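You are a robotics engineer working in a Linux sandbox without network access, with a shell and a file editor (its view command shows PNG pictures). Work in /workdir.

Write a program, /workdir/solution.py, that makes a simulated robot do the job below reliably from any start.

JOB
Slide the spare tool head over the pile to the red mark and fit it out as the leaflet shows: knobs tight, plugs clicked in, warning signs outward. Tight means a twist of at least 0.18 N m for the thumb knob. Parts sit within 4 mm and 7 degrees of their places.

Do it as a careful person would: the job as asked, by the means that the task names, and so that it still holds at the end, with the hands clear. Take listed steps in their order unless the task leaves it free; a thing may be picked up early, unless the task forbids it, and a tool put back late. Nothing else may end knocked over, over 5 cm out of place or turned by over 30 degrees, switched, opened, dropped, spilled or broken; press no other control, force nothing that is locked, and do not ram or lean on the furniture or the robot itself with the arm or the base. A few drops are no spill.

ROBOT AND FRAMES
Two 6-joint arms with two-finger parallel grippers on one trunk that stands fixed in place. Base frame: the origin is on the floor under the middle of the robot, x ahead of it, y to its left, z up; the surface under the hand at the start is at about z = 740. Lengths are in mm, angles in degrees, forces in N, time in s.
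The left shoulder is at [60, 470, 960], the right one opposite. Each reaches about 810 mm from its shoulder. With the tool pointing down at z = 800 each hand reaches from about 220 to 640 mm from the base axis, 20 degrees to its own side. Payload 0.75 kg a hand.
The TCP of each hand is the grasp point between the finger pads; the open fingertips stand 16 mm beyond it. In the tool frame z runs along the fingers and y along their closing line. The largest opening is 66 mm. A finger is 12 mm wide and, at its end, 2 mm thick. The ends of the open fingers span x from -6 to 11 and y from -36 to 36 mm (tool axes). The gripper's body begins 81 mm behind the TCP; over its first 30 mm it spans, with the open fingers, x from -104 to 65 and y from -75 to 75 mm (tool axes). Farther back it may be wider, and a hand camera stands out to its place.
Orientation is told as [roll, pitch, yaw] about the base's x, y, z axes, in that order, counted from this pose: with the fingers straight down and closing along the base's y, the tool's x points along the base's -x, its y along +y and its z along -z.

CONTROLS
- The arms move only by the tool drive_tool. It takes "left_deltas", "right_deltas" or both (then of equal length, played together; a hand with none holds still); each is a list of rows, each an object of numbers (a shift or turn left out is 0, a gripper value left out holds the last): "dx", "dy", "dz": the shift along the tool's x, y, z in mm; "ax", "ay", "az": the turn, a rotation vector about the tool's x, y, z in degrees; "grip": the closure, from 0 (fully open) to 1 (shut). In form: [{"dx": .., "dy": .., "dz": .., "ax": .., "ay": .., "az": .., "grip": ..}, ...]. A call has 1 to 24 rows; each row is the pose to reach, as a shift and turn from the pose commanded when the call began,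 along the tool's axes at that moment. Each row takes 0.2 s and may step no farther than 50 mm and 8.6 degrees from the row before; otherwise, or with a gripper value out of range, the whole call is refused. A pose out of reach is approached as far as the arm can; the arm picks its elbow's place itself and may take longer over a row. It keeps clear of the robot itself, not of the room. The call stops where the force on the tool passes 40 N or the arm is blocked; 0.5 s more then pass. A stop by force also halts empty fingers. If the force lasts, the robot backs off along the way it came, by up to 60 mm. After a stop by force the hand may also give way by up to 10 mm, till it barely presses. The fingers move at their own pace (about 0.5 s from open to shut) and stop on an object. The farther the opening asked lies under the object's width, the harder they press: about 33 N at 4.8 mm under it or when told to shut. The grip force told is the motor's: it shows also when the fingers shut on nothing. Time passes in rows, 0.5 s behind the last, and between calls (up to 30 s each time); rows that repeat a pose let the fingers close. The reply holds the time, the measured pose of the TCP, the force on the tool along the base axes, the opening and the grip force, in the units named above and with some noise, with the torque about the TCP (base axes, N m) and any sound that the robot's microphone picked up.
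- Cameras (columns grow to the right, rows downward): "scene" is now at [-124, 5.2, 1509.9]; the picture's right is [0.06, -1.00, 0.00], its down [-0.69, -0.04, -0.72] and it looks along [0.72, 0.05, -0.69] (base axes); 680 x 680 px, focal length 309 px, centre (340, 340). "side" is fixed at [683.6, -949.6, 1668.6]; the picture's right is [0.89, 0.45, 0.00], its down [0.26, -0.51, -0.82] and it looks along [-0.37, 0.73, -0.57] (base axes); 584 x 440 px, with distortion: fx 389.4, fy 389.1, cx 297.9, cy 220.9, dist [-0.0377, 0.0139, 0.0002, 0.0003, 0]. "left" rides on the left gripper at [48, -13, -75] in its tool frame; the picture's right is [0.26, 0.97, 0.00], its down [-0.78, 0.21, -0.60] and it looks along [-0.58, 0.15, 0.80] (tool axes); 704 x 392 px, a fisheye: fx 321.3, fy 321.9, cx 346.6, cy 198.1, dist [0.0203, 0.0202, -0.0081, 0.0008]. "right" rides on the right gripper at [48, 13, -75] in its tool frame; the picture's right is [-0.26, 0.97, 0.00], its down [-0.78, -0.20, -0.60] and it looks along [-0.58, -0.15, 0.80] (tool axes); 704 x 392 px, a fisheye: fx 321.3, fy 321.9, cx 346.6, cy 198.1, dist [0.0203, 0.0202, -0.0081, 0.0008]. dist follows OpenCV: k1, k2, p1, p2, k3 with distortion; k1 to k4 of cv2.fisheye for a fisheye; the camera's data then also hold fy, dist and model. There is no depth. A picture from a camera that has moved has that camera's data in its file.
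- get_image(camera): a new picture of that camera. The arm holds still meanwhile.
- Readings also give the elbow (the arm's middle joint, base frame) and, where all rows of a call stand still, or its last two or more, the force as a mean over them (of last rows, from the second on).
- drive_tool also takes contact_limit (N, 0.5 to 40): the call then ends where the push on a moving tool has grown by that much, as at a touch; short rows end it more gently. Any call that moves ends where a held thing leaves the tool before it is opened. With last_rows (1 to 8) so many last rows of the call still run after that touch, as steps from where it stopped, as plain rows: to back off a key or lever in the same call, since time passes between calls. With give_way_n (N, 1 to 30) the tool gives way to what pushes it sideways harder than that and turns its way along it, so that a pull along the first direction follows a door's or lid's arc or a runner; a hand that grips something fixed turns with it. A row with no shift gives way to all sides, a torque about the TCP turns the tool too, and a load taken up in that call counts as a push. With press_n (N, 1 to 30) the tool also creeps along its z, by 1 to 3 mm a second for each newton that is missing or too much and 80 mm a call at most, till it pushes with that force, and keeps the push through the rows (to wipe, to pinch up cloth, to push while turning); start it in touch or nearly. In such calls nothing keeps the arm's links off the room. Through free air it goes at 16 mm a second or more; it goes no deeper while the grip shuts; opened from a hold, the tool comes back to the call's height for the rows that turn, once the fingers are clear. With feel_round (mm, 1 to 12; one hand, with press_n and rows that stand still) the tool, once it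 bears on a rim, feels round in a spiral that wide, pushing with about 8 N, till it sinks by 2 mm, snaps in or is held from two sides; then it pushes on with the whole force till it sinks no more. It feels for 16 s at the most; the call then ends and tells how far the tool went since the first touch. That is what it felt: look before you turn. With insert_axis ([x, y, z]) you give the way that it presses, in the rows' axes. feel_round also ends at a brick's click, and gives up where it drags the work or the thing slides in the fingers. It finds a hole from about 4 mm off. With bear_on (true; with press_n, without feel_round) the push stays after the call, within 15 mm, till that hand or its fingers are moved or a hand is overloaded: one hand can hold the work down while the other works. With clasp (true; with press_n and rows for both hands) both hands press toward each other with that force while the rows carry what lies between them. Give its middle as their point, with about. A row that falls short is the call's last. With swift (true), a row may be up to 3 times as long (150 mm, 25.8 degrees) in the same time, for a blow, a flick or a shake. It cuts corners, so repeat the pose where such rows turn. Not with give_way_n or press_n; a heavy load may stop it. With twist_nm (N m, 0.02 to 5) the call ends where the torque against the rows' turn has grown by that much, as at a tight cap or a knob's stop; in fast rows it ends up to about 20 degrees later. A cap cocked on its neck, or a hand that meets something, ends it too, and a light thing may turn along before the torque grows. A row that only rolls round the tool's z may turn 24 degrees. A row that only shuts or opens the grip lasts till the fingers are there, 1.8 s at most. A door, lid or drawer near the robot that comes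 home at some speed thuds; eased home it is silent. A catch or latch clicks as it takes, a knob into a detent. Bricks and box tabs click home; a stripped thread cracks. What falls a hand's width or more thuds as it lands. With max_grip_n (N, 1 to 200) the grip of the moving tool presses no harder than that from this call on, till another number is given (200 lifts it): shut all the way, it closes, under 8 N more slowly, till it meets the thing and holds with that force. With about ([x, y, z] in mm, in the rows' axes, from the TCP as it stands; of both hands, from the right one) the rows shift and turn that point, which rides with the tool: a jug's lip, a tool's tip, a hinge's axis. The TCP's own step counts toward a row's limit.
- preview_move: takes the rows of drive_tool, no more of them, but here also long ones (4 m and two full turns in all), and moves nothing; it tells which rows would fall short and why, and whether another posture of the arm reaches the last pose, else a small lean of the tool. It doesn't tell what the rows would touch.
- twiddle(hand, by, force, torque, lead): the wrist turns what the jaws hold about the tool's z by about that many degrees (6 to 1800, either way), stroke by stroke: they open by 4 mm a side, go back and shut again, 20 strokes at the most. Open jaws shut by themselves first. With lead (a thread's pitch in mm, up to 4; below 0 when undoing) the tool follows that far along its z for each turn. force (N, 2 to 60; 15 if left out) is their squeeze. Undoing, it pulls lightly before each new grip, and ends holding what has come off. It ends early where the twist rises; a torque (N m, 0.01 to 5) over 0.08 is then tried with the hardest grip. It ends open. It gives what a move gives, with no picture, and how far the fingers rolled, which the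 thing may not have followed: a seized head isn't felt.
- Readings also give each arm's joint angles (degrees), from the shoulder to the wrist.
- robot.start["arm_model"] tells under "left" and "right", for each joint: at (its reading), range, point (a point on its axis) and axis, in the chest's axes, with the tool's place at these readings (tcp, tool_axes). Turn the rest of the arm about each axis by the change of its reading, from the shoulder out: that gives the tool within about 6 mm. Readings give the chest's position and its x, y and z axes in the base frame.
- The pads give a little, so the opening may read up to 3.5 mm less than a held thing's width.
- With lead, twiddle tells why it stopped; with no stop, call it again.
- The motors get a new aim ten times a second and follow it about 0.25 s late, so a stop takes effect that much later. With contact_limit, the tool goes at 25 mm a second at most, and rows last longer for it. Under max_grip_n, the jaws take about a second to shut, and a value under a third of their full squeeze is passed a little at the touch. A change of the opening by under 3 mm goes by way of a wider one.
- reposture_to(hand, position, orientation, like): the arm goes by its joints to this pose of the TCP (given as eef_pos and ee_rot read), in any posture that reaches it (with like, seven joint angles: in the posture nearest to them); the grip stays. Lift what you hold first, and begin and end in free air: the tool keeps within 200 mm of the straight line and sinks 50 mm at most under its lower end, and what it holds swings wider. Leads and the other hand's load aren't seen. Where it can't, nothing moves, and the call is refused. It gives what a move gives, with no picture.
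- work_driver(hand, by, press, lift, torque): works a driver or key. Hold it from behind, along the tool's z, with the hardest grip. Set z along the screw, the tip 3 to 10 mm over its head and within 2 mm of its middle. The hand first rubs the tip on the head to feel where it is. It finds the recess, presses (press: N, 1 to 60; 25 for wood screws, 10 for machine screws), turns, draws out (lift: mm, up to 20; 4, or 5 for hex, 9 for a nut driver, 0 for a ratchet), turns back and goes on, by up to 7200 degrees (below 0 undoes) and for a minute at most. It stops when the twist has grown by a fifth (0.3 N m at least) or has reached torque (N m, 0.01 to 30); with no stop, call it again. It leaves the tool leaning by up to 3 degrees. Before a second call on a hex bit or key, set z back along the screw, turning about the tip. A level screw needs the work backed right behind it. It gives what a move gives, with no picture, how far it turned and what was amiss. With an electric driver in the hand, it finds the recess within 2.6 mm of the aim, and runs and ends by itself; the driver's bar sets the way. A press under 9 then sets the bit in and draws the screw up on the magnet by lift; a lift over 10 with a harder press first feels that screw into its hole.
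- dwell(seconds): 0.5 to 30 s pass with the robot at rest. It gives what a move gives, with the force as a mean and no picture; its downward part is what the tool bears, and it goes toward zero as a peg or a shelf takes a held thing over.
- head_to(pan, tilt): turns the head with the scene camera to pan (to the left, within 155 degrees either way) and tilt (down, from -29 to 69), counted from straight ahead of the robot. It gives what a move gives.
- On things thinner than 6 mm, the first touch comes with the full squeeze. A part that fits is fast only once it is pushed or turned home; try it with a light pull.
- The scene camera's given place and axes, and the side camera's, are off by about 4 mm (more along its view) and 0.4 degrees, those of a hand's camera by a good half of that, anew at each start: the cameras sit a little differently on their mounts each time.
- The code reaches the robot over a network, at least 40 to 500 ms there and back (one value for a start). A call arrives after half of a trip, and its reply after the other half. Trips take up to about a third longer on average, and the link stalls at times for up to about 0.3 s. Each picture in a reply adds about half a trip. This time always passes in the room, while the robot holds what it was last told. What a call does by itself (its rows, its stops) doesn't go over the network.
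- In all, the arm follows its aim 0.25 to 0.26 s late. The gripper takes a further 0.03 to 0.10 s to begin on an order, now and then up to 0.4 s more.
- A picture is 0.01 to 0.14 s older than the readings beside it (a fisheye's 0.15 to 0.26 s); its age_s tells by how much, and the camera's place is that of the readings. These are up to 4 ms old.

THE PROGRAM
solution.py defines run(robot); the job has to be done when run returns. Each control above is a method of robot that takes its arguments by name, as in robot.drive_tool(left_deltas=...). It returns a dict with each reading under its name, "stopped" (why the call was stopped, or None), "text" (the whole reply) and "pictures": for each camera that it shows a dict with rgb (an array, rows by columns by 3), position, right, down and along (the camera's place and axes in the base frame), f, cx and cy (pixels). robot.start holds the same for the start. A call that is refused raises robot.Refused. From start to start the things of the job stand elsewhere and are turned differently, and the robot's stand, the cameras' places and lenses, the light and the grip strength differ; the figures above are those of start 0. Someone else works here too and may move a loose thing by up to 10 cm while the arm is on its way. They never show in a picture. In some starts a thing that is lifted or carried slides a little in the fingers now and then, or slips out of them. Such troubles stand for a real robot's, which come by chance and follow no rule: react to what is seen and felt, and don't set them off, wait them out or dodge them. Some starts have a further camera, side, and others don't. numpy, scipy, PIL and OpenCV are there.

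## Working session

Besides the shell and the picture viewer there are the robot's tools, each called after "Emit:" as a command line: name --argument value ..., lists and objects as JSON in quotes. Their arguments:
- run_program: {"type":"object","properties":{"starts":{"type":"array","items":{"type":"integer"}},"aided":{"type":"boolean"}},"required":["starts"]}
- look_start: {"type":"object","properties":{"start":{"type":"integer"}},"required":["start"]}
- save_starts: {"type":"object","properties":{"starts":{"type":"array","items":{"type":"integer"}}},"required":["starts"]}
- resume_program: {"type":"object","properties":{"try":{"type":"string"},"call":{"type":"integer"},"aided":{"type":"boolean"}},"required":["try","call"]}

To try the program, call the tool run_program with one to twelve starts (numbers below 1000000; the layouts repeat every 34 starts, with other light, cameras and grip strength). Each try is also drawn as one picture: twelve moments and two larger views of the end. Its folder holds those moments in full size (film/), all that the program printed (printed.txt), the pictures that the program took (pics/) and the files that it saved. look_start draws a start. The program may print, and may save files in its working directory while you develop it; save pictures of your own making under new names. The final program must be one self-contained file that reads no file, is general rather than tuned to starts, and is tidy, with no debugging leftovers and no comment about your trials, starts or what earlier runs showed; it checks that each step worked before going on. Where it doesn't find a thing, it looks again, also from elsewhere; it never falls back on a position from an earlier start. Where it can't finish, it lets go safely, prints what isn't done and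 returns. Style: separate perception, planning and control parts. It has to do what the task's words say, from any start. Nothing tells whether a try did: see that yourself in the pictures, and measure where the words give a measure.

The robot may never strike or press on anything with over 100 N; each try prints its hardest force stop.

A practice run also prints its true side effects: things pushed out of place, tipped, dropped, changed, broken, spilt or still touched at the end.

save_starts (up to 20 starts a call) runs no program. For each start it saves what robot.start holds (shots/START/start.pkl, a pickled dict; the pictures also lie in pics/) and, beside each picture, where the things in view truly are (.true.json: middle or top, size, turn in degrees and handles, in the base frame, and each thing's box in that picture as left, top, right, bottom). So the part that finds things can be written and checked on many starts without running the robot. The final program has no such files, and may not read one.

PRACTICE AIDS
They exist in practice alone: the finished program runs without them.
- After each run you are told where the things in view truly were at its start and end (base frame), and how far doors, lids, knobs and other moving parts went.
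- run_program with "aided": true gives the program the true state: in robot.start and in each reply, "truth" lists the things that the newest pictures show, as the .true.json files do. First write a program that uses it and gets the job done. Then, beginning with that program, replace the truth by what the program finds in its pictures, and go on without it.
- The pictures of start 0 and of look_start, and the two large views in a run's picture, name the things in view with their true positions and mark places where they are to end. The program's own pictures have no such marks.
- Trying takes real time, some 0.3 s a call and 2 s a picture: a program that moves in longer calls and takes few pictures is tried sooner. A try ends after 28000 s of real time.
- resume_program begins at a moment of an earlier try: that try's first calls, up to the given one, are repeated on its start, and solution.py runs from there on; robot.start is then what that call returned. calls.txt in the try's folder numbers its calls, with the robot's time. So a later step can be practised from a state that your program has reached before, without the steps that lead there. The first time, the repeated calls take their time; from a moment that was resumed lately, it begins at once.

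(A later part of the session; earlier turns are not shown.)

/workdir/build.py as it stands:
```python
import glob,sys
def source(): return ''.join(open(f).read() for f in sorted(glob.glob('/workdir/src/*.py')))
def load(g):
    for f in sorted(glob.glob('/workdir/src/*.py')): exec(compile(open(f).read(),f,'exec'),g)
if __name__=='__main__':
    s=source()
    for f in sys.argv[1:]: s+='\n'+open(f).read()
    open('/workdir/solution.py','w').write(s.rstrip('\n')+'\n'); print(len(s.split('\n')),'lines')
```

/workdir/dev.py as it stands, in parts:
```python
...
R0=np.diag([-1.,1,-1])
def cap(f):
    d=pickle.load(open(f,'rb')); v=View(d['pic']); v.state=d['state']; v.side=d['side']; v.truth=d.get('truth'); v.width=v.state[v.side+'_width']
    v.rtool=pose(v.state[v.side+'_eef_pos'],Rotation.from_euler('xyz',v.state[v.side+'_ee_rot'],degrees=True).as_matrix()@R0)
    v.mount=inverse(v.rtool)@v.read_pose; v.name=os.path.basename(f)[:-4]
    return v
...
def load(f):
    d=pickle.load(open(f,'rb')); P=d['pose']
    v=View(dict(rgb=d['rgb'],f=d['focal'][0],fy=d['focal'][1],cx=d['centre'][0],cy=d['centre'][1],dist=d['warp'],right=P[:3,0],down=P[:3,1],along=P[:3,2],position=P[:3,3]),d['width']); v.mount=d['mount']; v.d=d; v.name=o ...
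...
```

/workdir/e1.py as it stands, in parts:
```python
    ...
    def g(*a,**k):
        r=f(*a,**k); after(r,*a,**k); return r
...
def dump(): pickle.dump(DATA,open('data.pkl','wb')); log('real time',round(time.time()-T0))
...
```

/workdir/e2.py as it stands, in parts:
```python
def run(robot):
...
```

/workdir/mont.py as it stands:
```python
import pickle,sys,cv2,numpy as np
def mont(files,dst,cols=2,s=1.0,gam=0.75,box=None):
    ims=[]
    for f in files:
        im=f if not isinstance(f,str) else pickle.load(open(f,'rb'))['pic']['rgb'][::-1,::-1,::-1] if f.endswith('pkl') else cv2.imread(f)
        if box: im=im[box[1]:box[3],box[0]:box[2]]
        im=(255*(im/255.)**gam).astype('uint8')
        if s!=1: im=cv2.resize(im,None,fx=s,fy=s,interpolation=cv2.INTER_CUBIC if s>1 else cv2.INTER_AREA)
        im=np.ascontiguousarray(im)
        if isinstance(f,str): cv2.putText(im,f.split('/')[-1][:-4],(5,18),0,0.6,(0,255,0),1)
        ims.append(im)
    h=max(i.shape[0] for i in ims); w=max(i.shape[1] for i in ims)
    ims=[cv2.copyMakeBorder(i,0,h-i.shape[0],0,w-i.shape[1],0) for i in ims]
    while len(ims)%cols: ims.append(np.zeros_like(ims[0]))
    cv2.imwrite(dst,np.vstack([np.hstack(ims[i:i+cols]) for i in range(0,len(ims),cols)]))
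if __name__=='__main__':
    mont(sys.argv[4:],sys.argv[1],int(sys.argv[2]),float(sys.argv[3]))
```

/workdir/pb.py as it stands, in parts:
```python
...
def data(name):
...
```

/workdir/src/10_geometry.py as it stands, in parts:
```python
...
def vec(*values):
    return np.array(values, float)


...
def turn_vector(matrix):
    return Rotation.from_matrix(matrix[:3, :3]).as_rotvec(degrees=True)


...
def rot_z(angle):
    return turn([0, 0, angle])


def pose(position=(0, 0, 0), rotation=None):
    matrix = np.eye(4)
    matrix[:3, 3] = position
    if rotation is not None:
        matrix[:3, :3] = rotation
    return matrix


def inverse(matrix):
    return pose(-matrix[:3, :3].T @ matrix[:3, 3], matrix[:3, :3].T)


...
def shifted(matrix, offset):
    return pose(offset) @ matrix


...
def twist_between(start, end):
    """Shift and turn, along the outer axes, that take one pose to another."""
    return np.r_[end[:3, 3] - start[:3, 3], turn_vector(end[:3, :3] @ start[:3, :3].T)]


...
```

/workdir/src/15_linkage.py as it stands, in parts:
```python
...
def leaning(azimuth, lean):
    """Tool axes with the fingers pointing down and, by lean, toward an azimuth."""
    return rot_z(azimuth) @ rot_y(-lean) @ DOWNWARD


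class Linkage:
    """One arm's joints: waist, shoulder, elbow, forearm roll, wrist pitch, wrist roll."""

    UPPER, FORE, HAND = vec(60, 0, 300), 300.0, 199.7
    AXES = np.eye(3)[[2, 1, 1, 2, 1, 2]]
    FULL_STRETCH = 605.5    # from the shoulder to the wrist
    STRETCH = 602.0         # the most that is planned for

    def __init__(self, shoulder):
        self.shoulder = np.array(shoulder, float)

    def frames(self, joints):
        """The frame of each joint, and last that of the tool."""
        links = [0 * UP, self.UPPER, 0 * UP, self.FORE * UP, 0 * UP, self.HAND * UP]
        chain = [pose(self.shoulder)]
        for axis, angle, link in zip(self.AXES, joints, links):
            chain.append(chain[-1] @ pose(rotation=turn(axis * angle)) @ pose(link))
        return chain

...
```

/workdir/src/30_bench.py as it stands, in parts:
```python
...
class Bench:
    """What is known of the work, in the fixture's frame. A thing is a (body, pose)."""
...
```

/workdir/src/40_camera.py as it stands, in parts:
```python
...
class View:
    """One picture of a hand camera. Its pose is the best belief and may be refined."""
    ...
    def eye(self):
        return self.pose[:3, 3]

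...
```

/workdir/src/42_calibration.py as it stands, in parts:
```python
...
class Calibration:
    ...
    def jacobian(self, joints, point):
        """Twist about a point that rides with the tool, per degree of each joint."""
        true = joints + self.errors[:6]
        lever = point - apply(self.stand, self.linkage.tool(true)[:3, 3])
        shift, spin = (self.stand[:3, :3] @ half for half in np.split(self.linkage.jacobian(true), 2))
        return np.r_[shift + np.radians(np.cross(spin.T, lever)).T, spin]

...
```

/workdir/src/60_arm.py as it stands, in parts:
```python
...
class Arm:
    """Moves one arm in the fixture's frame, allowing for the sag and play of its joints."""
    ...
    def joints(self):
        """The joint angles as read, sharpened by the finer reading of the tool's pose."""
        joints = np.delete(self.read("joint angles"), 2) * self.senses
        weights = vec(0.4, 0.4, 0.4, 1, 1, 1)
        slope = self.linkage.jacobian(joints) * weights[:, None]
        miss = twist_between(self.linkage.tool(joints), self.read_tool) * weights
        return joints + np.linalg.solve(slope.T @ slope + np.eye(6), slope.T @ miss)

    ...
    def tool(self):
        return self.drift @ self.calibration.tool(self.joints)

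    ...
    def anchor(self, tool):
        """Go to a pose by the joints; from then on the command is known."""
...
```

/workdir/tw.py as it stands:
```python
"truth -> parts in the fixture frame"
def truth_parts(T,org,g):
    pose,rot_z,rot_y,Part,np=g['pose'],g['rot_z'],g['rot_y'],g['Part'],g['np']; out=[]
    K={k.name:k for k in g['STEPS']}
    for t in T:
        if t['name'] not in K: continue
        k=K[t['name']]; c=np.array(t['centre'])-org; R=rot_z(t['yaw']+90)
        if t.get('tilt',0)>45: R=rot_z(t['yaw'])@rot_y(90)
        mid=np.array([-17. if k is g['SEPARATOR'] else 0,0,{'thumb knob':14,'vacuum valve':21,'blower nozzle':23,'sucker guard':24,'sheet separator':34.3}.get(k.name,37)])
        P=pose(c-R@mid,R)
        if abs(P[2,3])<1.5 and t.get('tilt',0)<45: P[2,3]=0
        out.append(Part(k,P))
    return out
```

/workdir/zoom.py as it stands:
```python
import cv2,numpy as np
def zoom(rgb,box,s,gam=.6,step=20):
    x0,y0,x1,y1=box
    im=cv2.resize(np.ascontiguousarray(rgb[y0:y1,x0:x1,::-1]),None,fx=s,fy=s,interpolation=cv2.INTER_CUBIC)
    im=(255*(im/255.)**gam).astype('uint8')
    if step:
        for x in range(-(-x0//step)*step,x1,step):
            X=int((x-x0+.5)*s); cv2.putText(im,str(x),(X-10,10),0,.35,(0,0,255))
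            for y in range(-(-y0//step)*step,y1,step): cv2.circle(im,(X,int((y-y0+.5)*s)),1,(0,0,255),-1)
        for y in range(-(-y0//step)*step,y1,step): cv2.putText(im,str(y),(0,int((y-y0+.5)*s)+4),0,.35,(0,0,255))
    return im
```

```bash
cd /workdir; for s in 1 13 3; do echo "--- $s"; grep -n "^==\|stroke [lr]\|tight\|Lost\|Trouble\|real time\|HEAD\|!" runs/021_start$s/log.txt | cut -c1-120 | tr '\n' '|' | sed 's/  */ /g' | cut -c1-2200; echo; done; tail -22 runs/021_start1/log.txt | cut -c1-150
```

```text
--- 1
3: HEAD moved -39.8 to -39.8|4:== sheet separator 0 right 1 lean 10 10 t 79.9|18:== sheet separator 1 right 1 lean 30 30 t 126.1|32:== thumb knob 0 right 1 lean 10 10 t 179.4|45: stroke right 0 304.0|83: tight True [('sheet se', '[-75. 46. 69.]', -90.0, 3), ('sheet se', '[ -77. -124. 69.]', -96.0, 0), ('thumb kn',|84:== thumb knob 1 right 1 lean 20 20 t 476.2|151: stroke left 24 112.0|212: tight False [('sheet se', '[-75. 46. 69.]', -90.0, 3), ('sheet se', '[ -77. -124. 69.]', -96.0, 0), ('thumb kn|213:== lifting sucker 1 left 2 lean 10 10 t 1046.5|221:== lifting sucker 1 right 1 lean 20 20 t 646.6|237:== lifting sucker 0 left 2 lean 60 60 t 1101.1|240: ! left 1164.7 ['left hand out of reach, approached as far as the arm can: row 1 (row 1: joint 2 at its end (1 is |249: raise Trouble(f"the {self.side} hand met something")|250:<run_path>.Trouble: the left hand met something|252:real time 843|

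--- 13
3: HEAD moved -40.2 to -40.2|4:== sheet separator 1 left 1 lean 10 10 t 26.8|17:== sheet separator 0 right 1 lean 10 10 t 72.2|31:== thumb knob 0 right 1 lean 0 0 t 141.8|41: raise Lost(f"the {part.kind.name} is not where it was")|42:<run_path>.Lost: the thumb knob is not where it was|44:real time 161|

--- 3
3: HEAD moved -40.0 to -40.0|4:== sheet separator 0 right 1 lean 10 10 t 62.3|18:== sheet separator 1 right 2 lean 20 20 t 133.1|26:== sheet separator 1 left 1 lean 10 10 t 90.2|48:== thumb knob 0 right 1 lean 10 10 t 177.9|67: stroke right 12 144.0|116: tight False [('sheet se', '[ -77. -130. 69.]', -91.0, 0), ('sheet se', '[-75. 43. 69.]', -90.0, 3), ('thumb kn|117:== thumb knob 1 left 1 lean 20 20 t 258.3|121: HEAD moved -3.0 to -43.0|131: stroke left 0 304.0|169: tight True [('sheet se', '[ -77. -132. 69.]', -91.0, 0), ('sheet se', '[-77. 41. 69.]', -90.0, 0), ('thumb kn'|170: HEAD moved 2.6 to -40.4|171:== lifting sucker 1 left 1 lean 20 20 t 996.4|187:== lifting sucker 0 left 1 lean 10 10 t 1052.1|203:== forwarding sucker 1 left 1 lean 0 0 t 1099.3|220:== forwarding sucker 0 left 1 lean 20 20 t 1154.5|240: HEAD moved 2.9 to -37.5|244:== vacuum valve 0 left 1 lean 20 20 t 1210.7|255: ! left 1257.4 ['heard: snap']|260:== blower nozzle 0 left 1 lean 30 30 t 1263.5|272: ! left 1318.2 ['heard: snap']|277:== blower nozzle 1 left 1 lean 40 40 t 1324.2|295: ! left 1384.4 ['heard: snap']|300:== sucker guard 0 right 1 lean 40 40 t 669.6|402:== rear guide 0 right 1 lean 20 20 t 1689.7|426:== rear guide 1 right 2 lean 20 20 t 1765.4|427: HEAD moved -5.5 to -43.0|436:== rear guide 1 left 1 lean 20 20 t 1397.2|463:real time 1508|

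   tip to [-0.6 -0.7 26. ] [-0.6 -0.7 26.3] [13.0, 9.1, 4.5]
   tip to [-0.6 -0.7 11.3] [-0.8 -0.9  9. ] [13.2, 10.8, 2.6]
   tip to [-0.6 -0.7  0. ] [-0.7 -0.7  0. ] [19.1, 14.3, 6.6]
   [101] held [-2.4 -0.4  3.1 -0.8 -0.5  0.7] 0.91 28 cam 0.74 w 15.4
   [102] seated [-0.6  0.3 -0.3 -0.7  0.1  0. ] z 52.9 0.86 68 cam 0.75
   [('lifting ', '[-11. -15.  89.]', -21.0, 0), ('lifting ', '[200. 188.  37.]', -145.0, 0), ('spare to', '[ -1. -39.  96.]', None, None)]
== lifting sucker 0 left 2 lean 60 60 t 1101.1
   [103] pre [-0.3  0.1 -0.   0.   0.1 -0. ] 0.81 84 cam None
   [104] pre [ 0.1 -0.3  0.5 -0.2 -0.1 -0. ] 0.84 99 cam None
   ! left 1164.7 ['left hand out of reach, approached as far as the arm can: row 1 (row 1: joint 2 at its end (1 is at the shoulder); short by 7.0 mm 
Traceback (most recent call last):
  File "solution.py", line 1833, in run
    a.take(part,t)
    ~~~~~~^^^^^^^^
  File "solution.py", line 1585, in take
    self.settle(apply(part.pose @ grasp, PINCH), PINCH, vec(0.7, 0.7, 1.2))
    ~~~~~~~~~~~^^^^^^^^^^^^^^^^^^^^^^^^^^^^^^^^^^^^^^^^^^^^^^^^^^^^^^^^^^^^
  File "solution.py", line 1467, in settle
    raise Trouble(f"the {self.side} hand met something")
<run_path>.Trouble: the left hand met something

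real time 843
```

```bash
cd /workdir && cat > j1.py <<'EOF'
from dev import *
import matplotlib
EOF
cat > j1.py <<'EOF'
from dev import *
D=pickle.load(open(sys.argv[1]+'/data.pkl','rb')); side=sys.argv[2]; a,b=map(float,sys.argv[3:5]); last=None
L=Linkage((0,0,0))
for s,t,fn,aims,q,w,held,ok,F,M in D:
    if s!=side: continue
    if aims is not None: aim=aims[-1]
    if a<=t<=b and last is not None:
        print(f'{t:7.1f} {fn[:7]:7s} n={0 if aims is None else len(aims):2d}','daim',f'{np.array2string((aim-last[0])[:3],precision=2,floatmode="fixed"):22s}','dq',f'{np.array2string((q-last[1])[:3],precision=2,floatmode="fixed"):22s}','lead',np.array2string(aim-q,precision=2,floatmode="fixed"),'dp',(L.tool(q)-L.tool(last[1]))[:3,3].round(1))
    last=aim,q
EOF
grep -n "^==" runs/021_start3/log.txt | sed -n '9,11p'
```

```text
220:== forwarding sucker 0 left 1 lean 20 20 t 1154.5
244:== vacuum valve 0 left 1 lean 20 20 t 1210.7
260:== blower nozzle 0 left 1 lean 30 30 t 1263.5
```

```bash
cd /workdir && python j1.py runs/021_start3 left 1228 1290 | cut -c1-150; python j1.py runs/021_start1 left 1155 1170 | cut -c1-150
```

```text
 1229.4 glide   n= 6 daim [-0.46 -5.66 -1.46]    dq [-0.42 -4.78 -0.83]    lead [-0.08 -2.05 -0.91 -0.06  0.43 -0.07] dp [-3.1  0.8 31.7]
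 1229.4 picture n= 0 daim [0.00 0.00 0.00]       dq [ 0.06  0.17 -0.37]    lead [-0.14 -2.22 -0.55 -0.25  0.35  0.10] dp [ 1.7 -1.   0.2]
 1234.3 travel  n=15 daim [  9.39  30.04 -69.95] dq [  9.08  28.04 -69.97] lead [ 0.16 -0.22 -0.52  0.15 -0.14 -0.23] dp [239. -69.  87.]
 1234.3 picture n= 0 daim [0.00 0.00 0.00]       dq [ 0.01  0.17 -0.22]    lead [ 0.15 -0.40 -0.30  0.10 -0.18 -0.20] dp [ 0.6 -0.1 -0.6]
 1236.6 glide   n= 2 daim [ 0.29  0.90 -0.68]    dq [ 0.20  0.97 -0.12]    lead [ 0.24 -0.46 -0.86  0.02 -0.26  0.06] dp [ 1.2  1.7 -9.7]
 1238.0 glide   n= 2 daim [ 0.03  0.44 -1.54]    dq [ 0.09  0.27 -1.18]    lead [ 0.18 -0.28 -1.21  0.05  0.27 -0.05] dp [ 2.4 -0.8  4. ]
 1239.3 glide   n= 2 daim [-0.40 -0.26 -0.04]    dq [-0.07  0.04 -0.36]    lead [-0.15 -0.58 -0.89  0.24  0.14 -0.42] dp [-0.5 -0.7  1.5]
 1240.7 glide   n= 2 daim [ 0.33 -1.06  1.16]    dq [0.01 0.06 0.29]       lead [ 0.18 -1.69 -0.02  0.10  0.02 -0.09] dp [-0.9  0.9 -2.5]
 1242.1 glide   n= 2 daim [ 0.02  0.83 -0.82]    dq [ 0.07 -0.03  0.11]    lead [ 0.12 -0.84 -0.94  0.09  0.02 -0.10] dp [ 0.3  0.8 -0.4]
 1243.6 glide   n= 2 daim [-0.33  0.23 -0.20]    dq [-0.06  0.01 -0.17]    lead [-0.15 -0.62 -0.97  0.20 -0.05 -0.48] dp [ 0.  -0.9  1. ]
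 1243.6 picture n= 0 daim [0.00 0.00 0.00]       dq [ 0.03  0.25 -0.45]    lead [-0.18 -0.87 -0.52  0.17 -0.21 -0.45] dp [ 0.9 -0.2 -0.1]
 1245.9 glide   n= 2 daim [ 0.34  0.18 -0.12]    dq [ 0.05 -0.22  0.09]    lead [ 0.11 -0.47 -0.73  0.07 -0.03 -0.10] dp [ 0.8 -0.   2.1]
 1247.3 glide   n= 2 daim [-0.31 -1.04  0.95]    dq [0.01 0.05 0.39]       lead [-0.21 -1.56 -0.17  0.20 -0.00 -0.45] dp [-1.2  1.1 -3. ]
 1248.7 glide   n= 2 daim [-0.06  0.68 -0.81]    dq [-0.08 -0.04 -0.06]    lead [-0.19 -0.83 -0.92  0.22  0.14 -0.54] dp [-0.3 -0.9  0.9]
 1250.1 glide   n= 2 daim [ 0.38  0.13 -0.15]    dq [ 0.07  0.01 -0.21]    lead [ 0.12 -0.71 -0.86  0.08  0.11 -0.12] dp [0.9 0.3 1.1]
 1251.5 glide   n= 2 daim [-0.31 -0.95  0.93]    dq [-0.02  0.07  0.37]    lead [-0.17 -1.74 -0.30  0.22  0.02 -0.49] dp [-1.5  0.8 -3.2]
 1253.3 glide   n= 4 daim [0.34 0.37 1.61]       dq [-0.07 -0.18  1.55]    lead [ 0.24 -1.18 -0.24  0.07  0.05 -0.07] dp [ 0.2 -1.1 -5.6]
 1253.3 picture n= 0 daim [0.00 0.00 0.00]       dq [ 0.06  0.18 -0.31]    lead [ 0.18 -1.36  0.07  0.02 -0.05 -0.08] dp [ 1.   0.2 -0.1]
 1256.0 glide   n= 4 daim [0.05 0.26 3.02]       dq [-0.01 -0.70  3.24]    lead [ 0.25 -0.40 -0.15 -0.03  0.04 -0.02] dp [-0.7  0.5 -9. ]
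 1257.4 glide   n= 2 daim [-0.42 -0.08  1.11]    dq [-0.02 -0.01  0.78]    lead [-0.14 -0.47  0.18  0.08 -0.10 -0.35] dp [-0.1 -0.  -3.7]
 1257.4 picture n= 0 daim [0.00 0.00 0.00]       dq [ 0.02  0.18 -0.30]    lead [-0.17 -0.64  0.48  0.03 -0.19 -0.29] dp [ 0.8 -0.1 -0.2]
 1259.7 press   n= 2 daim [ 0.14 -1.11 -0.51]    dq [-0.04 -0.23  0.41]    lead [ 0.01 -1.52 -0.44 -0.05 -0.08  0.02] dp [-0.8  0.2  0.2]
 1261.3 set_ope n= 2 daim [-0.00 -0.00  0.00]    dq [-0.00 -0.04  0.15]    lead [ 0.02 -1.47 -0.58 -0.05 -0.02  0.01] dp [-0.3  0.2 -0.4]
 1263.5 travel  n= 6 daim [ 0.00 -5.18 -1.16]    dq [ 0.04 -3.68 -0.89]    lead [-0.03 -2.97 -0.86 -0.19  0.15  0.20] dp [-6.   5.3 40.2]
 1263.5 picture n= 0 daim [0.00 0.00 0.00]       dq [ 0.02  0.18 -0.34]    lead [-0.04 -3.15 -0.52 -0.24  0.03  0.21] dp [ 0.8 -0.2  0.1]
 1274.1 set_ope n= 2 daim [0.00 0.00 0.00]       dq [-0.05 -0.49 -0.06]    lead [ 0.00 -2.66 -0.46 -0.02 -0.02  0.17] dp [-0.5 -1.2  5.8]
 1278.3 travel  n=15 daim [35.32 15.14 -3.64]    dq [35.40 12.30 -3.08]    lead [-0.08  0.18 -1.01 -0.24 -0.19 -0.43] dp [133.9 257.4 -81.7]
 1278.3 picture n= 0 daim [0.00 0.00 0.00]       dq [-0.08  0.37 -0.67]    lead [ 0.00 -0.19 -0.34 -0.37 -0.30 -0.11] dp [ 1.3 -0.7 -0.4]
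 1281.3 travel  n= 6 daim [-0.70  4.40 -0.92]    dq [-0.49  3.86  0.88]    lead [-0.20  0.35 -2.14 -0.16  0.12 -0.49] dp [  0.7  -4.5 -43.5]
 1281.3 picture n= 0 daim [0.00 0.00 0.00]       dq [-0.07  0.41 -0.77]    lead [-0.13 -0.06 -1.37 -0.32 -0.04 -0.21] dp [ 1.4 -0.7 -0.3]
 1283.5 glide   n= 2 daim [-0.21  1.11 -2.31]    dq [-0.14  0.70 -1.51]    lead [-0.19  0.35 -2.17  0.09  0.63 -0.87] dp [ 3.7 -2.1  1.1]
 1284.9 glide   n= 2 daim [ 0.37 -2.58  2.27]    dq [0.07 0.04 0.25]       lead [ 0.11 -2.27 -0.14  0.04  0.22 -0.53] dp [-4.   0.6 -2.2]
 1286.5 set_ope n= 2 daim [0.00 0.00 0.00]       dq [ 0.02 -0.18  0.53]    lead [ 0.09 -2.09 -0.67 -0.01  0.32 -0.45] dp [-1.4  0.5 -1.1]
 1288.7 glide   n= 6 daim [-0.25 -3.60 -0.92]    dq [-0.00 -2.98  0.08]    lead [-0.16 -2.71 -1.67 -0.09  0.72 -0.39] dp [-3.5  0.9 28.6]
 1288.7 picture n= 0 daim [0.00 0.00 0.00]       dq [-0.08  0.34 -0.69]    lead [-0.07 -3.05 -0.98 -0.21  0.53 -0.13] dp [ 1.2 -0.8  0.1]
 1158.5 travel  n=20 daim [-23.51  82.45 -60.10] dq [-23.07  82.54 -60.79] lead [ 0.10 -0.92  0.53 -0.19 -0.34  0.06] dp [ 386.6 -332.4 -220.1]
 1158.5 picture n= 0 daim [0.00 0.00 0.00]       dq [ 0.01  0.36 -0.68]    lead [ 0.09 -1.27  1.21 -0.64 -0.39  0.69] dp [ 1.5 -0.2 -0. ]
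 1161.4 travel  n= 6 daim [ -1.18  10.69 -14.74] dq [ -1.00   9.64 -12.86] lead [-0.10 -0.22 -0.68 -0.65 -0.17  0.44] dp [ 14.2 -13.9 -34.6]
 1161.4 picture n= 0 daim [0.00 0.00 0.00]       dq [ 0.01  0.34 -0.70]    lead [-0.11 -0.56  0.02 -1.06 -0.33  1.04] dp [ 0.9 -0.3  0.3]
 1163.5 glide   n= 2 daim [-0.09  0.03  1.59]    dq [-0.05 -0.24  1.49]    lead [-0.14 -0.29  0.12 -0.86 -0.57  0.65] dp [-2.3 -0.6 -3.9]
 1164.7 glide   n= 2 daim [ 0.41  0.63 -2.66]    dq [-0.03  0.07  0.07]    lead [ 0.30  0.27 -2.61  2.37  0.90 -2.76] dp [-0.3 -0.1 -1.2]
 1166.0 press   n= 2 daim [-0.30 -2.12  2.21]    dq [0.01 0.04 0.25]       lead [-0.01 -1.89 -0.64 -0.01  0.14  0.22] dp [-0.1  1.  -2.1]
 1167.4 set_ope n= 2 daim [0.00 0.00 0.00]       dq [ 0.00 -0.05  0.01]    lead [-0.01 -1.84 -0.65 -0.01  0.15  0.20] dp [ 0.1 -0.   0.6]
 1169.5 travel  n= 6 daim [  1.13 -11.93  14.62] dq [  0.67 -11.56  14.80] lead [ 0.45 -2.21 -0.84  0.53  0.59 -0.59] dp [-16.5  13.   45.6]
```

```bash
cd /workdir && cat > j2.py <<'EOF'
from dev import *
from scipy.optimize import least_squares
S=[pickle.load(open(f,'rb')) for f in glob.glob('runs/00[47]*/cap/*.pkl')]
rows=[]
for d in S:
    st=d['state']
    if 'left' not in d['side']: continue
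    side='left'; T=pose(st[side+'_eef_pos'],Rotation.from_euler('xyz',st[side+'_ee_rot'],degrees=True).as_matrix()@R0); rows.append((np.delete(st[side+'_joint angles'],2),T))
s=pickle.load(open('shots/3/start.pkl','rb')); m=s['arm_model']['left']
for k in m: print(k,np.array(m[k]).tolist())
L=Linkage((60,470,960)); q0=np.delete(s['left_joint angles'],2)
ax=L.jacobian(L.joints(pose(s['left_eef_pos'],Rotation.from_euler('xyz',s['left_ee_rot'],degrees=True).as_matrix()@R0)))[3:].T; sg=np.sign((np.delete(m['axis'],2,0)*ax).sum(1)); print(sg,len(rows))
def res(p):
    L=Linkage(p[:3]); L.UPPER=vec(p[3],0,p[4]); L.FORE=p[5]; L.HAND=p[6]
    return np.concatenate([twist_between(L.tool(q*sg),T)*[1,1,1,4,4,4] for q,T in rows])
p0=[60,470,960,60,300,300,199.7]; print(res(p0).reshape(-1,6).mean(0),res(p0).reshape(-1,6).std(0))
r=least_squares(res,p0); print(r.x,r.fun.reshape(-1,6).std(0))
print(np.array([L.joints(T)-q*sg for q,T in rows])[::8])
EOF
python j2.py
```

```text
at [42.6, 15.59, 0.0, 80.52, 0.03, 84.62, 42.51]
range [[-175.0, 175.0], [-104.0, 70.0], [0.0, 0.0], [2.0, 178.0], [-175.0, 175.0], [-105.0, 126.0], [-175.0, 175.0]]
point [[60.0, 470.0, -48.0], [60.0, 470.0, 0.0], [60.0, 470.0, 0.0], [161.5, 376.6, 273.0], [307.9, 242.0, 251.7], [381.1, 174.7, 241.1], [380.1, 175.5, 136.3]]
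axis [[0.0, 0.0, -1.0], [0.6769, 0.736, 0.0], [0.0, 0.0, 0.0], [0.6769, 0.736, 0.0], [-0.7319, 0.6731, 0.1063], [0.6769, 0.7361, -0.0006], [0.0097, -0.0082, 0.9999]]
slides [False, False, False, False, False, False, False]
tcp [379.2, 176.3, 41.3]
tool_axes [[-1.0, 0.0008, 0.0089], [0.0009, 1.0, 0.0082], [-0.0089, 0.0082, -0.9999]]
[-1.  1.  1. -1.  1. -1.] 103
[-0.22  0.2   0.16 -0.12 -0.14  0.18] [0.26 0.27 0.33 0.2  0.21 0.2 ]
[ 60.02 469.98 960.09  59.54 299.97 300.04 199.79] [0.25 0.23 0.3  0.2  0.21 0.2 ]
[[ 0.03 -0.1   0.04 -0.05 -0.02 -0.08]
 [ 0.02 -0.13  0.07  0.03 -0.06 -0.05]
 [ 0.01 -0.05  0.05  0.08 -0.05 -0.07]
 [-0.01 -0.17  0.18 -0.09 -0.18 -0.03]
 [ 0.05 -0.17  0.12 -0.05 -0.07  0.03]
 [ 0.01 -0.09  0.15 -0.06 -0.02 -0.07]
 [ 0.04 -0.08  0.17 -0.06 -0.08 -0.04]
 [-0.03 -0.16  0.17 -0.03 -0.17 -0.08]
 [ 0.03 -0.12  0.14  0.03 -0.06 -0.03]
 [ 0.   -0.1   0.17 -0.04 -0.06 -0.01]
 [ 0.01 -0.05  0.16  0.01 -0.02 -0.14]
 [ 0.04 -0.13  0.12  0.01  0.   -0.05]
 [ 0.   -0.06  0.07  0.11 -0.07 -0.08]]
```

```bash
cd /workdir && cat > j2.py <<'EOF'
from dev import *
for run in('007_start2','007_start9'):
    V=[cap(f) for f in sorted(glob.glob(f'runs/{run}/cap/*.pkl'))]; V=[v for v in V if v.side=='left']
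    s=pickle.load(open(f'shots/{run.split("start")[1]}/start.pkl','rb')); T=pose(s['left_eef_pos'],Rotation.from_euler('xyz',s['left_ee_rot'],degrees=True).as_matrix()@R0)
    m0=inverse(T)@View(s['pictures']['left']).read_pose
    d=np.array([twist_between(m0,v.mount) for v in V]); print(run,d.mean(0),d.std(0)); print(d[:5])
print({k:v for k,v in s['pictures']['left'].items() if k!='rgb'})
EOF
python j2.py
```

```text
007_start2 [ 0.37  0.67  0.02 -0.   -0.02 -0.03] [0.47 0.38 0.21 0.04 0.04 0.05]
[[-0.12  0.62  0.33 -0.03  0.02  0.01]
 [ 0.1   1.22 -0.51 -0.03 -0.02 -0.01]
 [ 0.5   0.63 -0.04 -0.03 -0.02 -0.  ]
 [ 1.27  1.4  -0.2   0.02  0.03 -0.01]
 [ 0.79  1.13  0.06  0.03  0.02 -0.03]]
007_start9 [-0.53 -0.17  0.06 -0.05 -0.01  0.03] [0.58 0.45 0.23 0.05 0.05 0.04]
[[-1.22 -0.44  0.17 -0.12  0.1   0.04]
 [-0.73 -0.23 -0.09 -0.08 -0.    0.1 ]
 [-1.23 -0.28  0.24 -0.01  0.    0.05]
 [ 0.43  0.14 -0.18 -0.1  -0.08 -0.01]
 [-1.1  -0.47  0.04 -0.04  0.01  0.02]]
{'position': array([ 238.3,   29.9, 1119.4]), 'right': array([-0.25,  0.97,  0.02]), 'down': array([0.78, 0.2 , 0.59]), 'along': array([ 0.57,  0.16, -0.8 ]), 'f': 321.3, 'cx': 346.6, 'cy': 198.1, 'fy': 321.9, 'dist': array([ 0.02,  0.02, -0.01,  0.  ]), 'model': 'fisheye', 'age_s': 0.183}
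```

```bash
cd /workdir && grep -n "get_image" xarm.py xlib.py | head; grep -n -A6 "def snap\|def cap\|def shot" xarm.py | head -20; sed -n '71,73p' runs/020_start10/calls.txt | cut -c1-300; cat >> j2.py <<'EOF'
for run in('007_start2','007_start9','007_start17'):
  for side in('left',):
    V=[cap(f) for f in sorted(glob.glob(f'runs/{run}/cap/*.pkl'))]; V=[v for v in V if v.side==side]
    A=np.vstack([np.c_[v.rtool[:3,:3],np.eye(3)] for v in V]); b=np.concatenate([v.read_pose[:3,3]-v.rtool[:3,3] for v in V]); x=np.linalg.lstsq(A,b,rcond=None)[0]; print(len(V),x,(A@x-b).reshape(-1,3).std(0))
print(V[0].state.keys(), V[0].state['text'][:600] if 'text' in V[0].state else '')
EOF
python j2.py | tail -12
```

```text
xarm.py:36:        r=s.r.get_image(camera=cam or s.n); P=r['pictures'][cam or s.n]
xlib.py:61:        r=s.r.get_image(camera=cam or s.n); P=r['pictures'][cam or s.n]
71 134.1 s get_image
72 135.6 s drive_tool
73 136.8 s drive_tool
left_finger_force: 0.1
left_joint angles: [17.2, 33.5, 0.0, 80.3, 4.6, 59.7, -31.3]
left_elbow: [265.9, 405.9, 1177.0]
right_eef_pos: [332.2, -480.1, 1057.3]
right_ee_rot: [0.5, -9.8, -0.2]
right_wrist_force: [1.8, -0.1, 0.2]
right_moment: [0.02, 0.05, -0.05]
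right_width: 66.0
right_finger_force: 0.1
right_joint angles: [-2.9, -22.9, 0.0, 113.9, 1.0, 79.2, -2.9]
right_elbow: [-2.2, -467.0, 1260.1]
left joints allow a turn about t
```

```bash
cd /workdir && sed -n 34,40p xarm.py; python j2.py | sed -n '/^[0-9][0-9] \[/p;/dict_keys/p' | cut -c1-700; python - <<'EOF'
import pickle,glob
for f in sorted(glob.glob('/workdir/runs/007_start2/cap/*.pkl'))[3:5]:
    d=pickle.load(open(f,'rb')); print(d.keys(), d['state']['time_s'], d['state']['text'][-420:])
EOF
```

```text
        return s.drive(sum([s.line(a,b) for a,b in zip(way,way[1:]) if norm(twist_between(a,b))>1e-6],[])+[T]*hold,**kw)
    def pic(s,tag,cam=None):
        r=s.r.get_image(camera=cam or s.n); P=r['pictures'][cam or s.n]
        os.makedirs('cap',exist_ok=True)
        pickle.dump(dict(pic=P,state={k:v for k,v in s.last.items() if k!='pictures'},truth=r.get('truth'),side=s.n,cmd=s.cmd),open(f'cap/{tag}.pkl','wb'))
        return r
    def look(s,target,R,dist,mix=.5):
25 [ 47.56 -12.77 -74.76   0.99   0.12   0.61] [0.24 0.21 0.18]
25 [ 47.76 -12.67 -74.83  -1.09  -0.46   0.58] [0.2  0.28 0.21]
28 [ 47.6  -12.72 -75.13   0.37  -1.1    0.28] [0.19 0.15 0.16]
dict_keys(['stopped', 'text', 'time_s', 'left_eef_pos', 'left_ee_rot', 'left_wrist_force', 'left_moment', 'left_width', 'left_finger_force', 'left_joint angles', 'left_elbow', 'right_eef_pos', 'right_ee_rot', 'right_wrist_force', 'right_moment', 'right_width', 'right_finger_force', 'right_joint angles', 'right_elbow', "left joints allow a turn about the tool's z of", 'chest position', 'chest axes', 'truth']) time_s: 58.8
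dict_keys(['pic', 'state', 'truth', 'side', 'cmd']) 53.6 480.9, 1057.0]
right_ee_rot: [1.0, -9.6, -0.3]
right_wrist_force: [2.9, 0.2, 0.2]
right_moment: [-0.02, 0.03, -0.05]
right_width: 66.0
right_finger_force: 0.0
right_joint angles: [-3.5, -23.6, 0.0, 114.5, 1.6, 79.6, -3.5]
right_elbow: [-5.0, -466.1, 1259.0]
left joints allow a turn about the tool's z of: [100.0, -240.0]
chest position: [-0.1, 0.1, 960.0]
chest axes: [[1.0, 0.0, 0.0], [0.0, 1.0, 0.0], [0.0, 0.0, 1.0]]
dict_keys(['pic', 'state', 'truth', 'side', 'cmd']) 56.1 -480.8, 1057.1]
right_ee_rot: [1.0, -9.6, -0.3]
right_wrist_force: [2.9, -0.5, 0.1]
right_moment: [0.0, 0.03, -0.03]
right_width: 66.0
right_finger_force: 0.1
right_joint angles: [-3.5, -23.6, 0.0, 114.5, 1.6, 79.6, -3.5]
right_elbow: [-5.0, -466.1, 1259.0]
left joints allow a turn about the tool's z of: [150.0, -190.0]
chest position: [-0.1, 0.1, 960.0]
chest axes: [[1.0, 0.0, 0.0], [0.0, 1.0, 0.0], [0.0, 0.0, 1.0]]
```

```bash
cd /workdir && sed -i 's/vec(60, 0, 300), 300.0, 199.7/vec(59.55, 0, 300), 300.0, 199.8/' src/15_linkage.py && cat > j2.py <<'EOF'
from dev import *
L=Linkage((60,470,960)); sg=vec(-1,1,1,-1,1,-1)
for run in('007_start2','007_start9','007_start17','004_start6'):
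    V=[cap(f) for f in sorted(glob.glob(f'runs/{run}/cap/*.pkl'))]; V=[v for v in V if v.side=='left']
    F=[L.tool(np.delete(v.state['left_joint angles'],2)*sg) for v in V]
    d=np.array([twist_between(f,v.rtool) for f,v in zip(F,V)]); print(run,'eef',d.mean(0),d.std(0))
    A=np.vstack([np.c_[f[:3,:3],np.eye(3)] for f in F]); b=np.concatenate([v.read_pose[:3,3]-f[:3,3] for f,v in zip(F,V)]); x=np.linalg.lstsq(A,b,rcond=None)[0]; print('   cam',x,(A@x-b).reshape(-1,3).std(0))
    R=np.array([turn_vector(inverse(f)@v.read_pose) for f,v in zip(F,V)]); print('   ',R.mean(0),R.std(0))
EOF
python j2.py; cat > e4.py <<'EOF'
def run(robot):
    r=robot.get_image(camera='left'); print([k for k in r]); print(r['text'][:300]); print({k:v for k,v in r['pictures']['left'].items() if k!='rgb'})
    t=time.time()
    for i in range(3): robot.get_image(camera='left')
    print('pic',(time.time()-t)/3); t=time.time()
    for i in range(3): r=robot.drive_tool(left_deltas=[{'dz':0}]*2)
    print('short',(time.time()-t)/3,list(r['pictures'])); t=time.time()
    for i in range(3): robot.drive_tool(left_deltas=[{'dz':0}]*24)
    print('long',(time.time()-t)/3); t=time.time()
    for i in range(3): robot.dwell(seconds=10)
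    print('dwell10',(time.time()-t)/3); t=time.time()
    c=time.process_time(); a=np.random.rand(300,300)
    while time.process_time()<c+10: a@a
    print('busy',time.time()-t); t=time.time(); r=robot.dwell(seconds=.5); print('after busy',time.time()-t,r['time_s']); print(os.cpu_count(),os.getpid(),os.uname()[1],{k:v for k,v in os.environ.items() if 'THREAD' in k})
EOF
python build.py e1.py e4.py
```

```text
007_start2 eef [ 0.06 -0.06  0.02 -0.03 -0.03  0.07] [0.25 0.24 0.24 0.05 0.05 0.04]
   cam [ 47.62 -12.81 -75.04   1.08   0.01   0.33] [0.23 0.21 0.28]
    [-31.28 -24.    72.35] [0.05 0.08 0.06]
007_start9 eef [ 0.02 -0.11  0.08 -0.03 -0.03  0.04] [0.24 0.21 0.32 0.06 0.05 0.05]
   cam [ 47.66 -12.64 -75.03  -1.18  -0.55   0.4 ] [0.24 0.3  0.35]
    [-31.29 -24.02  72.39] [0.05 0.07 0.05]
007_start17 eef [ 0.03  0.04  0.05 -0.03 -0.04  0.05] [0.23 0.21 0.31 0.04 0.05 0.04]
   cam [ 47.61 -12.86 -74.7    0.36  -0.92   0.69] [0.23 0.2  0.31]
    [-31.19 -23.96  72.35] [0.04 0.04 0.03]
004_start6 eef [ 0.03 -0.01  0.12 -0.03 -0.04  0.03] [0.27 0.25 0.32 0.05 0.05 0.05]
   cam [ 48.06 -13.23 -75.7    0.97  -0.25  -0.68] [0.96 1.17 1.55]
    [-31.19 -24.06  72.4 ] [0.19 0.25 0.1 ]
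1830 lines
```

Emit:
run_program --starts '[10]' --aided true

```text
start 10: the program ran to its end; ended at 66 s after 14 calls; force stops 0; side effects: none; picture: runs/022_start10/film.png
truly, at the start (base frame, mm): lifting sucker middle [322.0, 340.0, 777.0], turned 90.0 degrees; forwarding sucker middle [534.0, 221.0, 777.0], turned 113.0 degrees; sheet separator middle [514.0, -511.0, 774.0], turned 38.0 degrees; rear guide middle [495.0, -290.0, 777.0], turned -90.0 degrees; lifting sucker middle [332.0, 148.0, 777.0], turned -138.0 degrees; forwarding sucker middle [455.0, 494.0, 777.0], turned 134.0 degrees; sheet separator middle [333.0, -161.0, 774.0], turned -176.0 degrees; rear guide middle [495.0, -380.0, 777.0], turned -90.0 degrees; sucker guard middle [565.0, -335.0, 764.0], turned -90.0 degrees; blower nozzle middle [291.0, 268.0, 763.0], turned -2.0 degrees; thumb knob middle [640.0, -373.0, 754.0], turned -20.0 degrees; blower nozzle middle [391.0, 182.0, 763.0], turned -4.0 degrees; thumb knob middle [396.0, -297.0, 754.0], turned 36.0 degrees; vacuum valve middle [330.0, -21.0, 761.0], turned -146.0 degrees; spare tool head middle [489.0, 21.0, 836.0], slid to 0.0 (shut 0.0, open 40.0)
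truly, at the end (base frame, mm): lifting sucker middle [322.0, 340.0, 777.0], turned 90.0 degrees; forwarding sucker middle [534.0, 221.0, 777.0], turned 113.0 degrees; sheet separator middle [514.0, -511.0, 774.0], turned 38.0 degrees; rear guide middle [495.0, -290.0, 777.0], turned -90.0 degrees; lifting sucker middle [332.0, 148.0, 777.0], turned -138.0 degrees; forwarding sucker middle [455.0, 494.0, 777.0], turned 134.0 degrees; sheet separator middle [333.0, -161.0, 774.0], turned -176.0 degrees; rear guide middle [495.0, -380.0, 777.0], turned -90.0 degrees; sucker guard middle [565.0, -335.0, 764.0], turned -90.0 degrees; blower nozzle middle [291.0, 268.0, 763.0], turned -2.0 degrees; thumb knob middle [640.0, -373.0, 754.0], turned -20.0 degrees; blower nozzle middle [391.0, 182.0, 763.0], turned -4.0 degrees; thumb knob middle [396.0, -297.0, 754.0], turned 36.0 degrees; vacuum valve middle [330.0, -21.0, 761.0], turned -146.0 degrees; spare tool head middle [489.0, 21.0, 836.0], slid to 0.0 (shut 0.0, open 40.0)
truly, parts that move: spare tool head slides from 0 (shut) to 40 (open) mm: 0 at the start, 0 to 0 on the way, 0 at the end
['stopped', 'text', 'taken', 'truth', 'pictures']
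taken
{'position': array([ 276.7,  133.2, 1077.4]), 'right': array([-0.26,  0.97,  0.01]), 'down': array([0.78, 0.2 , 0.59]), 'along': array([ 0.57,  0.16, -0.81]), 'f': 321.3, 'cx': 346.6, 'cy': 198.1, 'fy': 321.9, 'dist': array([ 0.02,  0.02, -0.01,  0.  ]), 'model': 'fisheye', 'age_s': 0.23}
pic 1.4111127853393555
short 0.6751062075297037 []
long 3.1346444288889566
dwell10 5.3215012550354
busy 10.106528520584106
after busy 5.101759910583496 66.1
2 4938 vm {'OPENBLAS_NUM_THREADS': '1', 'OMP_NUM_THREADS': '1'}
```

```bash
cd /workdir; cat runs/022_start10/printed.txt | cut -c1-500
```

```text
['stopped', 'text', 'taken', 'truth', 'pictures']
taken
{'position': array([ 276.7,  133.2, 1077.4]), 'right': array([-0.26,  0.97,  0.01]), 'down': array([0.78, 0.2 , 0.59]), 'along': array([ 0.57,  0.16, -0.81]), 'f': 321.3, 'cx': 346.6, 'cy': 198.1, 'fy': 321.9, 'dist': array([ 0.02,  0.02, -0.01,  0.  ]), 'model': 'fisheye', 'age_s': 0.23}
pic 1.4111127853393555
short 0.6751062075297037 []
long 3.1346444288889566
dwell10 5.3215012550354
busy 10.106528520584106
after busy 5.101759910583496 66.1
2 4938 vm {'OPENBLAS_NUM_THREADS': '1', 'OMP_NUM_THREADS': '1'}
```

```bash
cd /workdir
cat > j3.py <<'EOF'
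from dev import *
L=Linkage((0,0,0))
def levers(q):
    F=L.frames(q); r=rot_z(q[0])[:,0]; e,w,t=(F[i][:3,3]@r/1000 for i in(2,4,6)); J=L.jacobian(q)[2]*np.degrees(.001)
    return e,w,t,J
for run in sys.argv[1:]:
  D=pickle.load(open(run+'/data.pkl','rb'))
  for side in('left','right'):
    R=[];last=None
    for s,t,fn,aims,q,w,held,ok,F,M in D:
        if s!=side or aims is None: continue
        if last is not None and ok and (fn=='travel' and w>20 and not held or fn=='glide' or fn=='travel' and held):
            A=np.vstack([last[0],aims]); k=max(0,len(A)-(5 if fn=='travel' else 4)); R.append((q,aims[-1]-q,q-last[1],A[-1]-A[k],fn=='glide'))
        last=aims[-1],q
    if len(R)<30: continue
    q,lead,dq,da,gl=map(np.array,zip(*R)); lv=[levers(x) for x in q]; e,w,t=(np.array([l[i] for l in lv]) for i in range(3)); J=np.array([l[3] for l in lv])
    print(run,side,len(R))
    for j in range(6):
        m=(np.abs(dq[:,j])>.4)&(np.abs(da[:,j])>.4)&(np.sign(da[:,j])==np.sign(dq[:,j])); s=np.sign(da[:,j]); g=[0*t,(.6*w+.4*t)/2+e/2,(w-e)*.6+(t-e)*.4,-J[:,3],-J[:,4],0*t][j]
        if m.sum()<8: continue
        A=np.c_[1+0*s,g,s,s*np.abs(g),s*gl][m]; b=lead[m,j]; W=np.ones(len(b))
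        for _ in range(8): x=np.linalg.lstsq(A*W[:,None],b*W,rcond=None)[0]; r=b-A@x; W=1/np.sqrt(1+(r/.15)**2)
        print('  ',j,m.sum(),x,'mad %.2f'%(1.48*np.median(abs(r))),'g %.2f..%.2f'%(g[m].min(),g[m].max()))
EOF
python j3.py runs/021_start3 runs/021_start1
```

```text
runs/021_start3 left 318
   0 22 [0.04 0.   0.1  0.   0.11] mad 0.14 g 0.00..0.00
   1 90 [ 0.12 -4.33  0.53  1.84  0.03] mad 0.20 g 0.09..0.45
   2 121 [-0.52  0.15  0.23  0.55  0.06] mad 0.31 g 0.17..0.33
   3 45 [ 0.03 -2.7   0.07 -0.79  0.03] mad 0.16 g -0.06..0.11
   4 135 [ 0.04 -1.35  0.29 -1.52 -0.02] mad 0.28 g -0.03..0.11
   5 105 [ 0.02  0.    0.29  0.   -0.08] mad 0.27 g 0.00..0.00
runs/021_start3 right 371
   0 62 [ 0.11  0.    0.25  0.   -0.02] mad 0.06 g 0.00..0.00
   1 58 [-0.3  -3.59  0.38  2.66 -0.17] mad 0.26 g 0.09..0.45
   2 134 [-1.04  2.64  0.57 -1.45  0.28] mad 0.35 g 0.25..0.34
   3 105 [ 0.13  0.8   0.08 -0.69 -0.05] mad 0.15 g -0.11..0.06
   4 135 [-0.07 -0.14  0.08 -0.83  0.14] mad 0.27 g -0.03..0.08
   5 143 [ 0.03 -0.    0.18  0.   -0.05] mad 0.21 g 0.00..0.00
runs/021_start1 left 107
   0 30 [0.05 0.   0.18 0.   0.  ] mad 0.10 g 0.00..0.00
   1 30 [-0.5  -2.46  0.53  1.71 -0.06] mad 0.20 g 0.10..0.48
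   2 43 [-0.43  1.1   1.11 -2.75 -0.21] mad 1.09 g 0.19..0.35
   3 30 [ 0.02 -6.67 -0.03 -2.01  0.56] mad 0.14 g -0.08..0.08
   4 50 [ -0.25   0.51   0.9  -16.59  -0.26] mad 0.44 g -0.03..0.08
   5 44 [-0.    0.    0.11  0.   -0.34] mad 0.36 g 0.00..0.00
runs/021_start1 right 234
   0 13 [-0.02  0.    0.19  0.   -0.09] mad 0.09 g 0.00..0.00
   1 44 [ 0.09 -4.86  0.48  2.13 -0.05] mad 0.26 g 0.09..0.45
   2 91 [-1.77  6.12 -0.53  1.93  0.45] mad 0.40 g 0.17..0.35
   3 21 [ 0.28 -6.19  0.12  0.14 -0.21] mad 0.09 g -0.04..0.09
   4 77 [-0.25 -2.34 -0.03  2.35  0.18] mad 0.29 g -0.02..0.13
   5 65 [ 0.06 -0.    0.33  0.   -0.53] mad 0.22 g 0.00..0.00
```

```bash
cd /workdir && cat > e4.py <<'EOF'
def run(robot):
    B=Bench(np.eye(4)); rng=np.random.default_rng(1); out=[]
    A=[Arm(robot,s) for s in('left','right')]
    for D,lean,z in((420,10,1000),(560,15,1000),(660,35,1010)):
        for a,sg in zip(A,(1,-1)): a.anchor(pose((60+D*np.cos(np.radians(15)),sg*(470+D*np.sin(np.radians(15))),z),leaning(sg*15,lean)))
        p=np.zeros(3); v=np.zeros(3)
        for i in range(45):
            if i%3==0: v=rng.normal(size=3)*(1.5,1.5,5)-p*.15
            d=v*rng.uniform(.3,1.2); p+=d; rows={}
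            for a in A:
                s=a.command[:3,:3].T@d; rows[a.side+'_deltas']=[dict(dx=float(s[0]),dy=float(s[1]),dz=float(s[2]))]*2; a.command=shifted(a.command,d)
            r=robot.drive_tool(**rows); r2=robot.dwell(seconds=2) if i%5==4 else None
            for a in A:
                a.reading=r; q=a.linkage.joints(a.read_tool); q2=None
                if r2: a.reading=r2; q2=a.linkage.joints(a.read_tool)
                out.append((a.side,D,a.linkage.joints(a.command),q,q2))
    pickle.dump(out,open('id.pkl','wb'))
EOF
python build.py e1.py e4.py
```

```text
1833 lines
```

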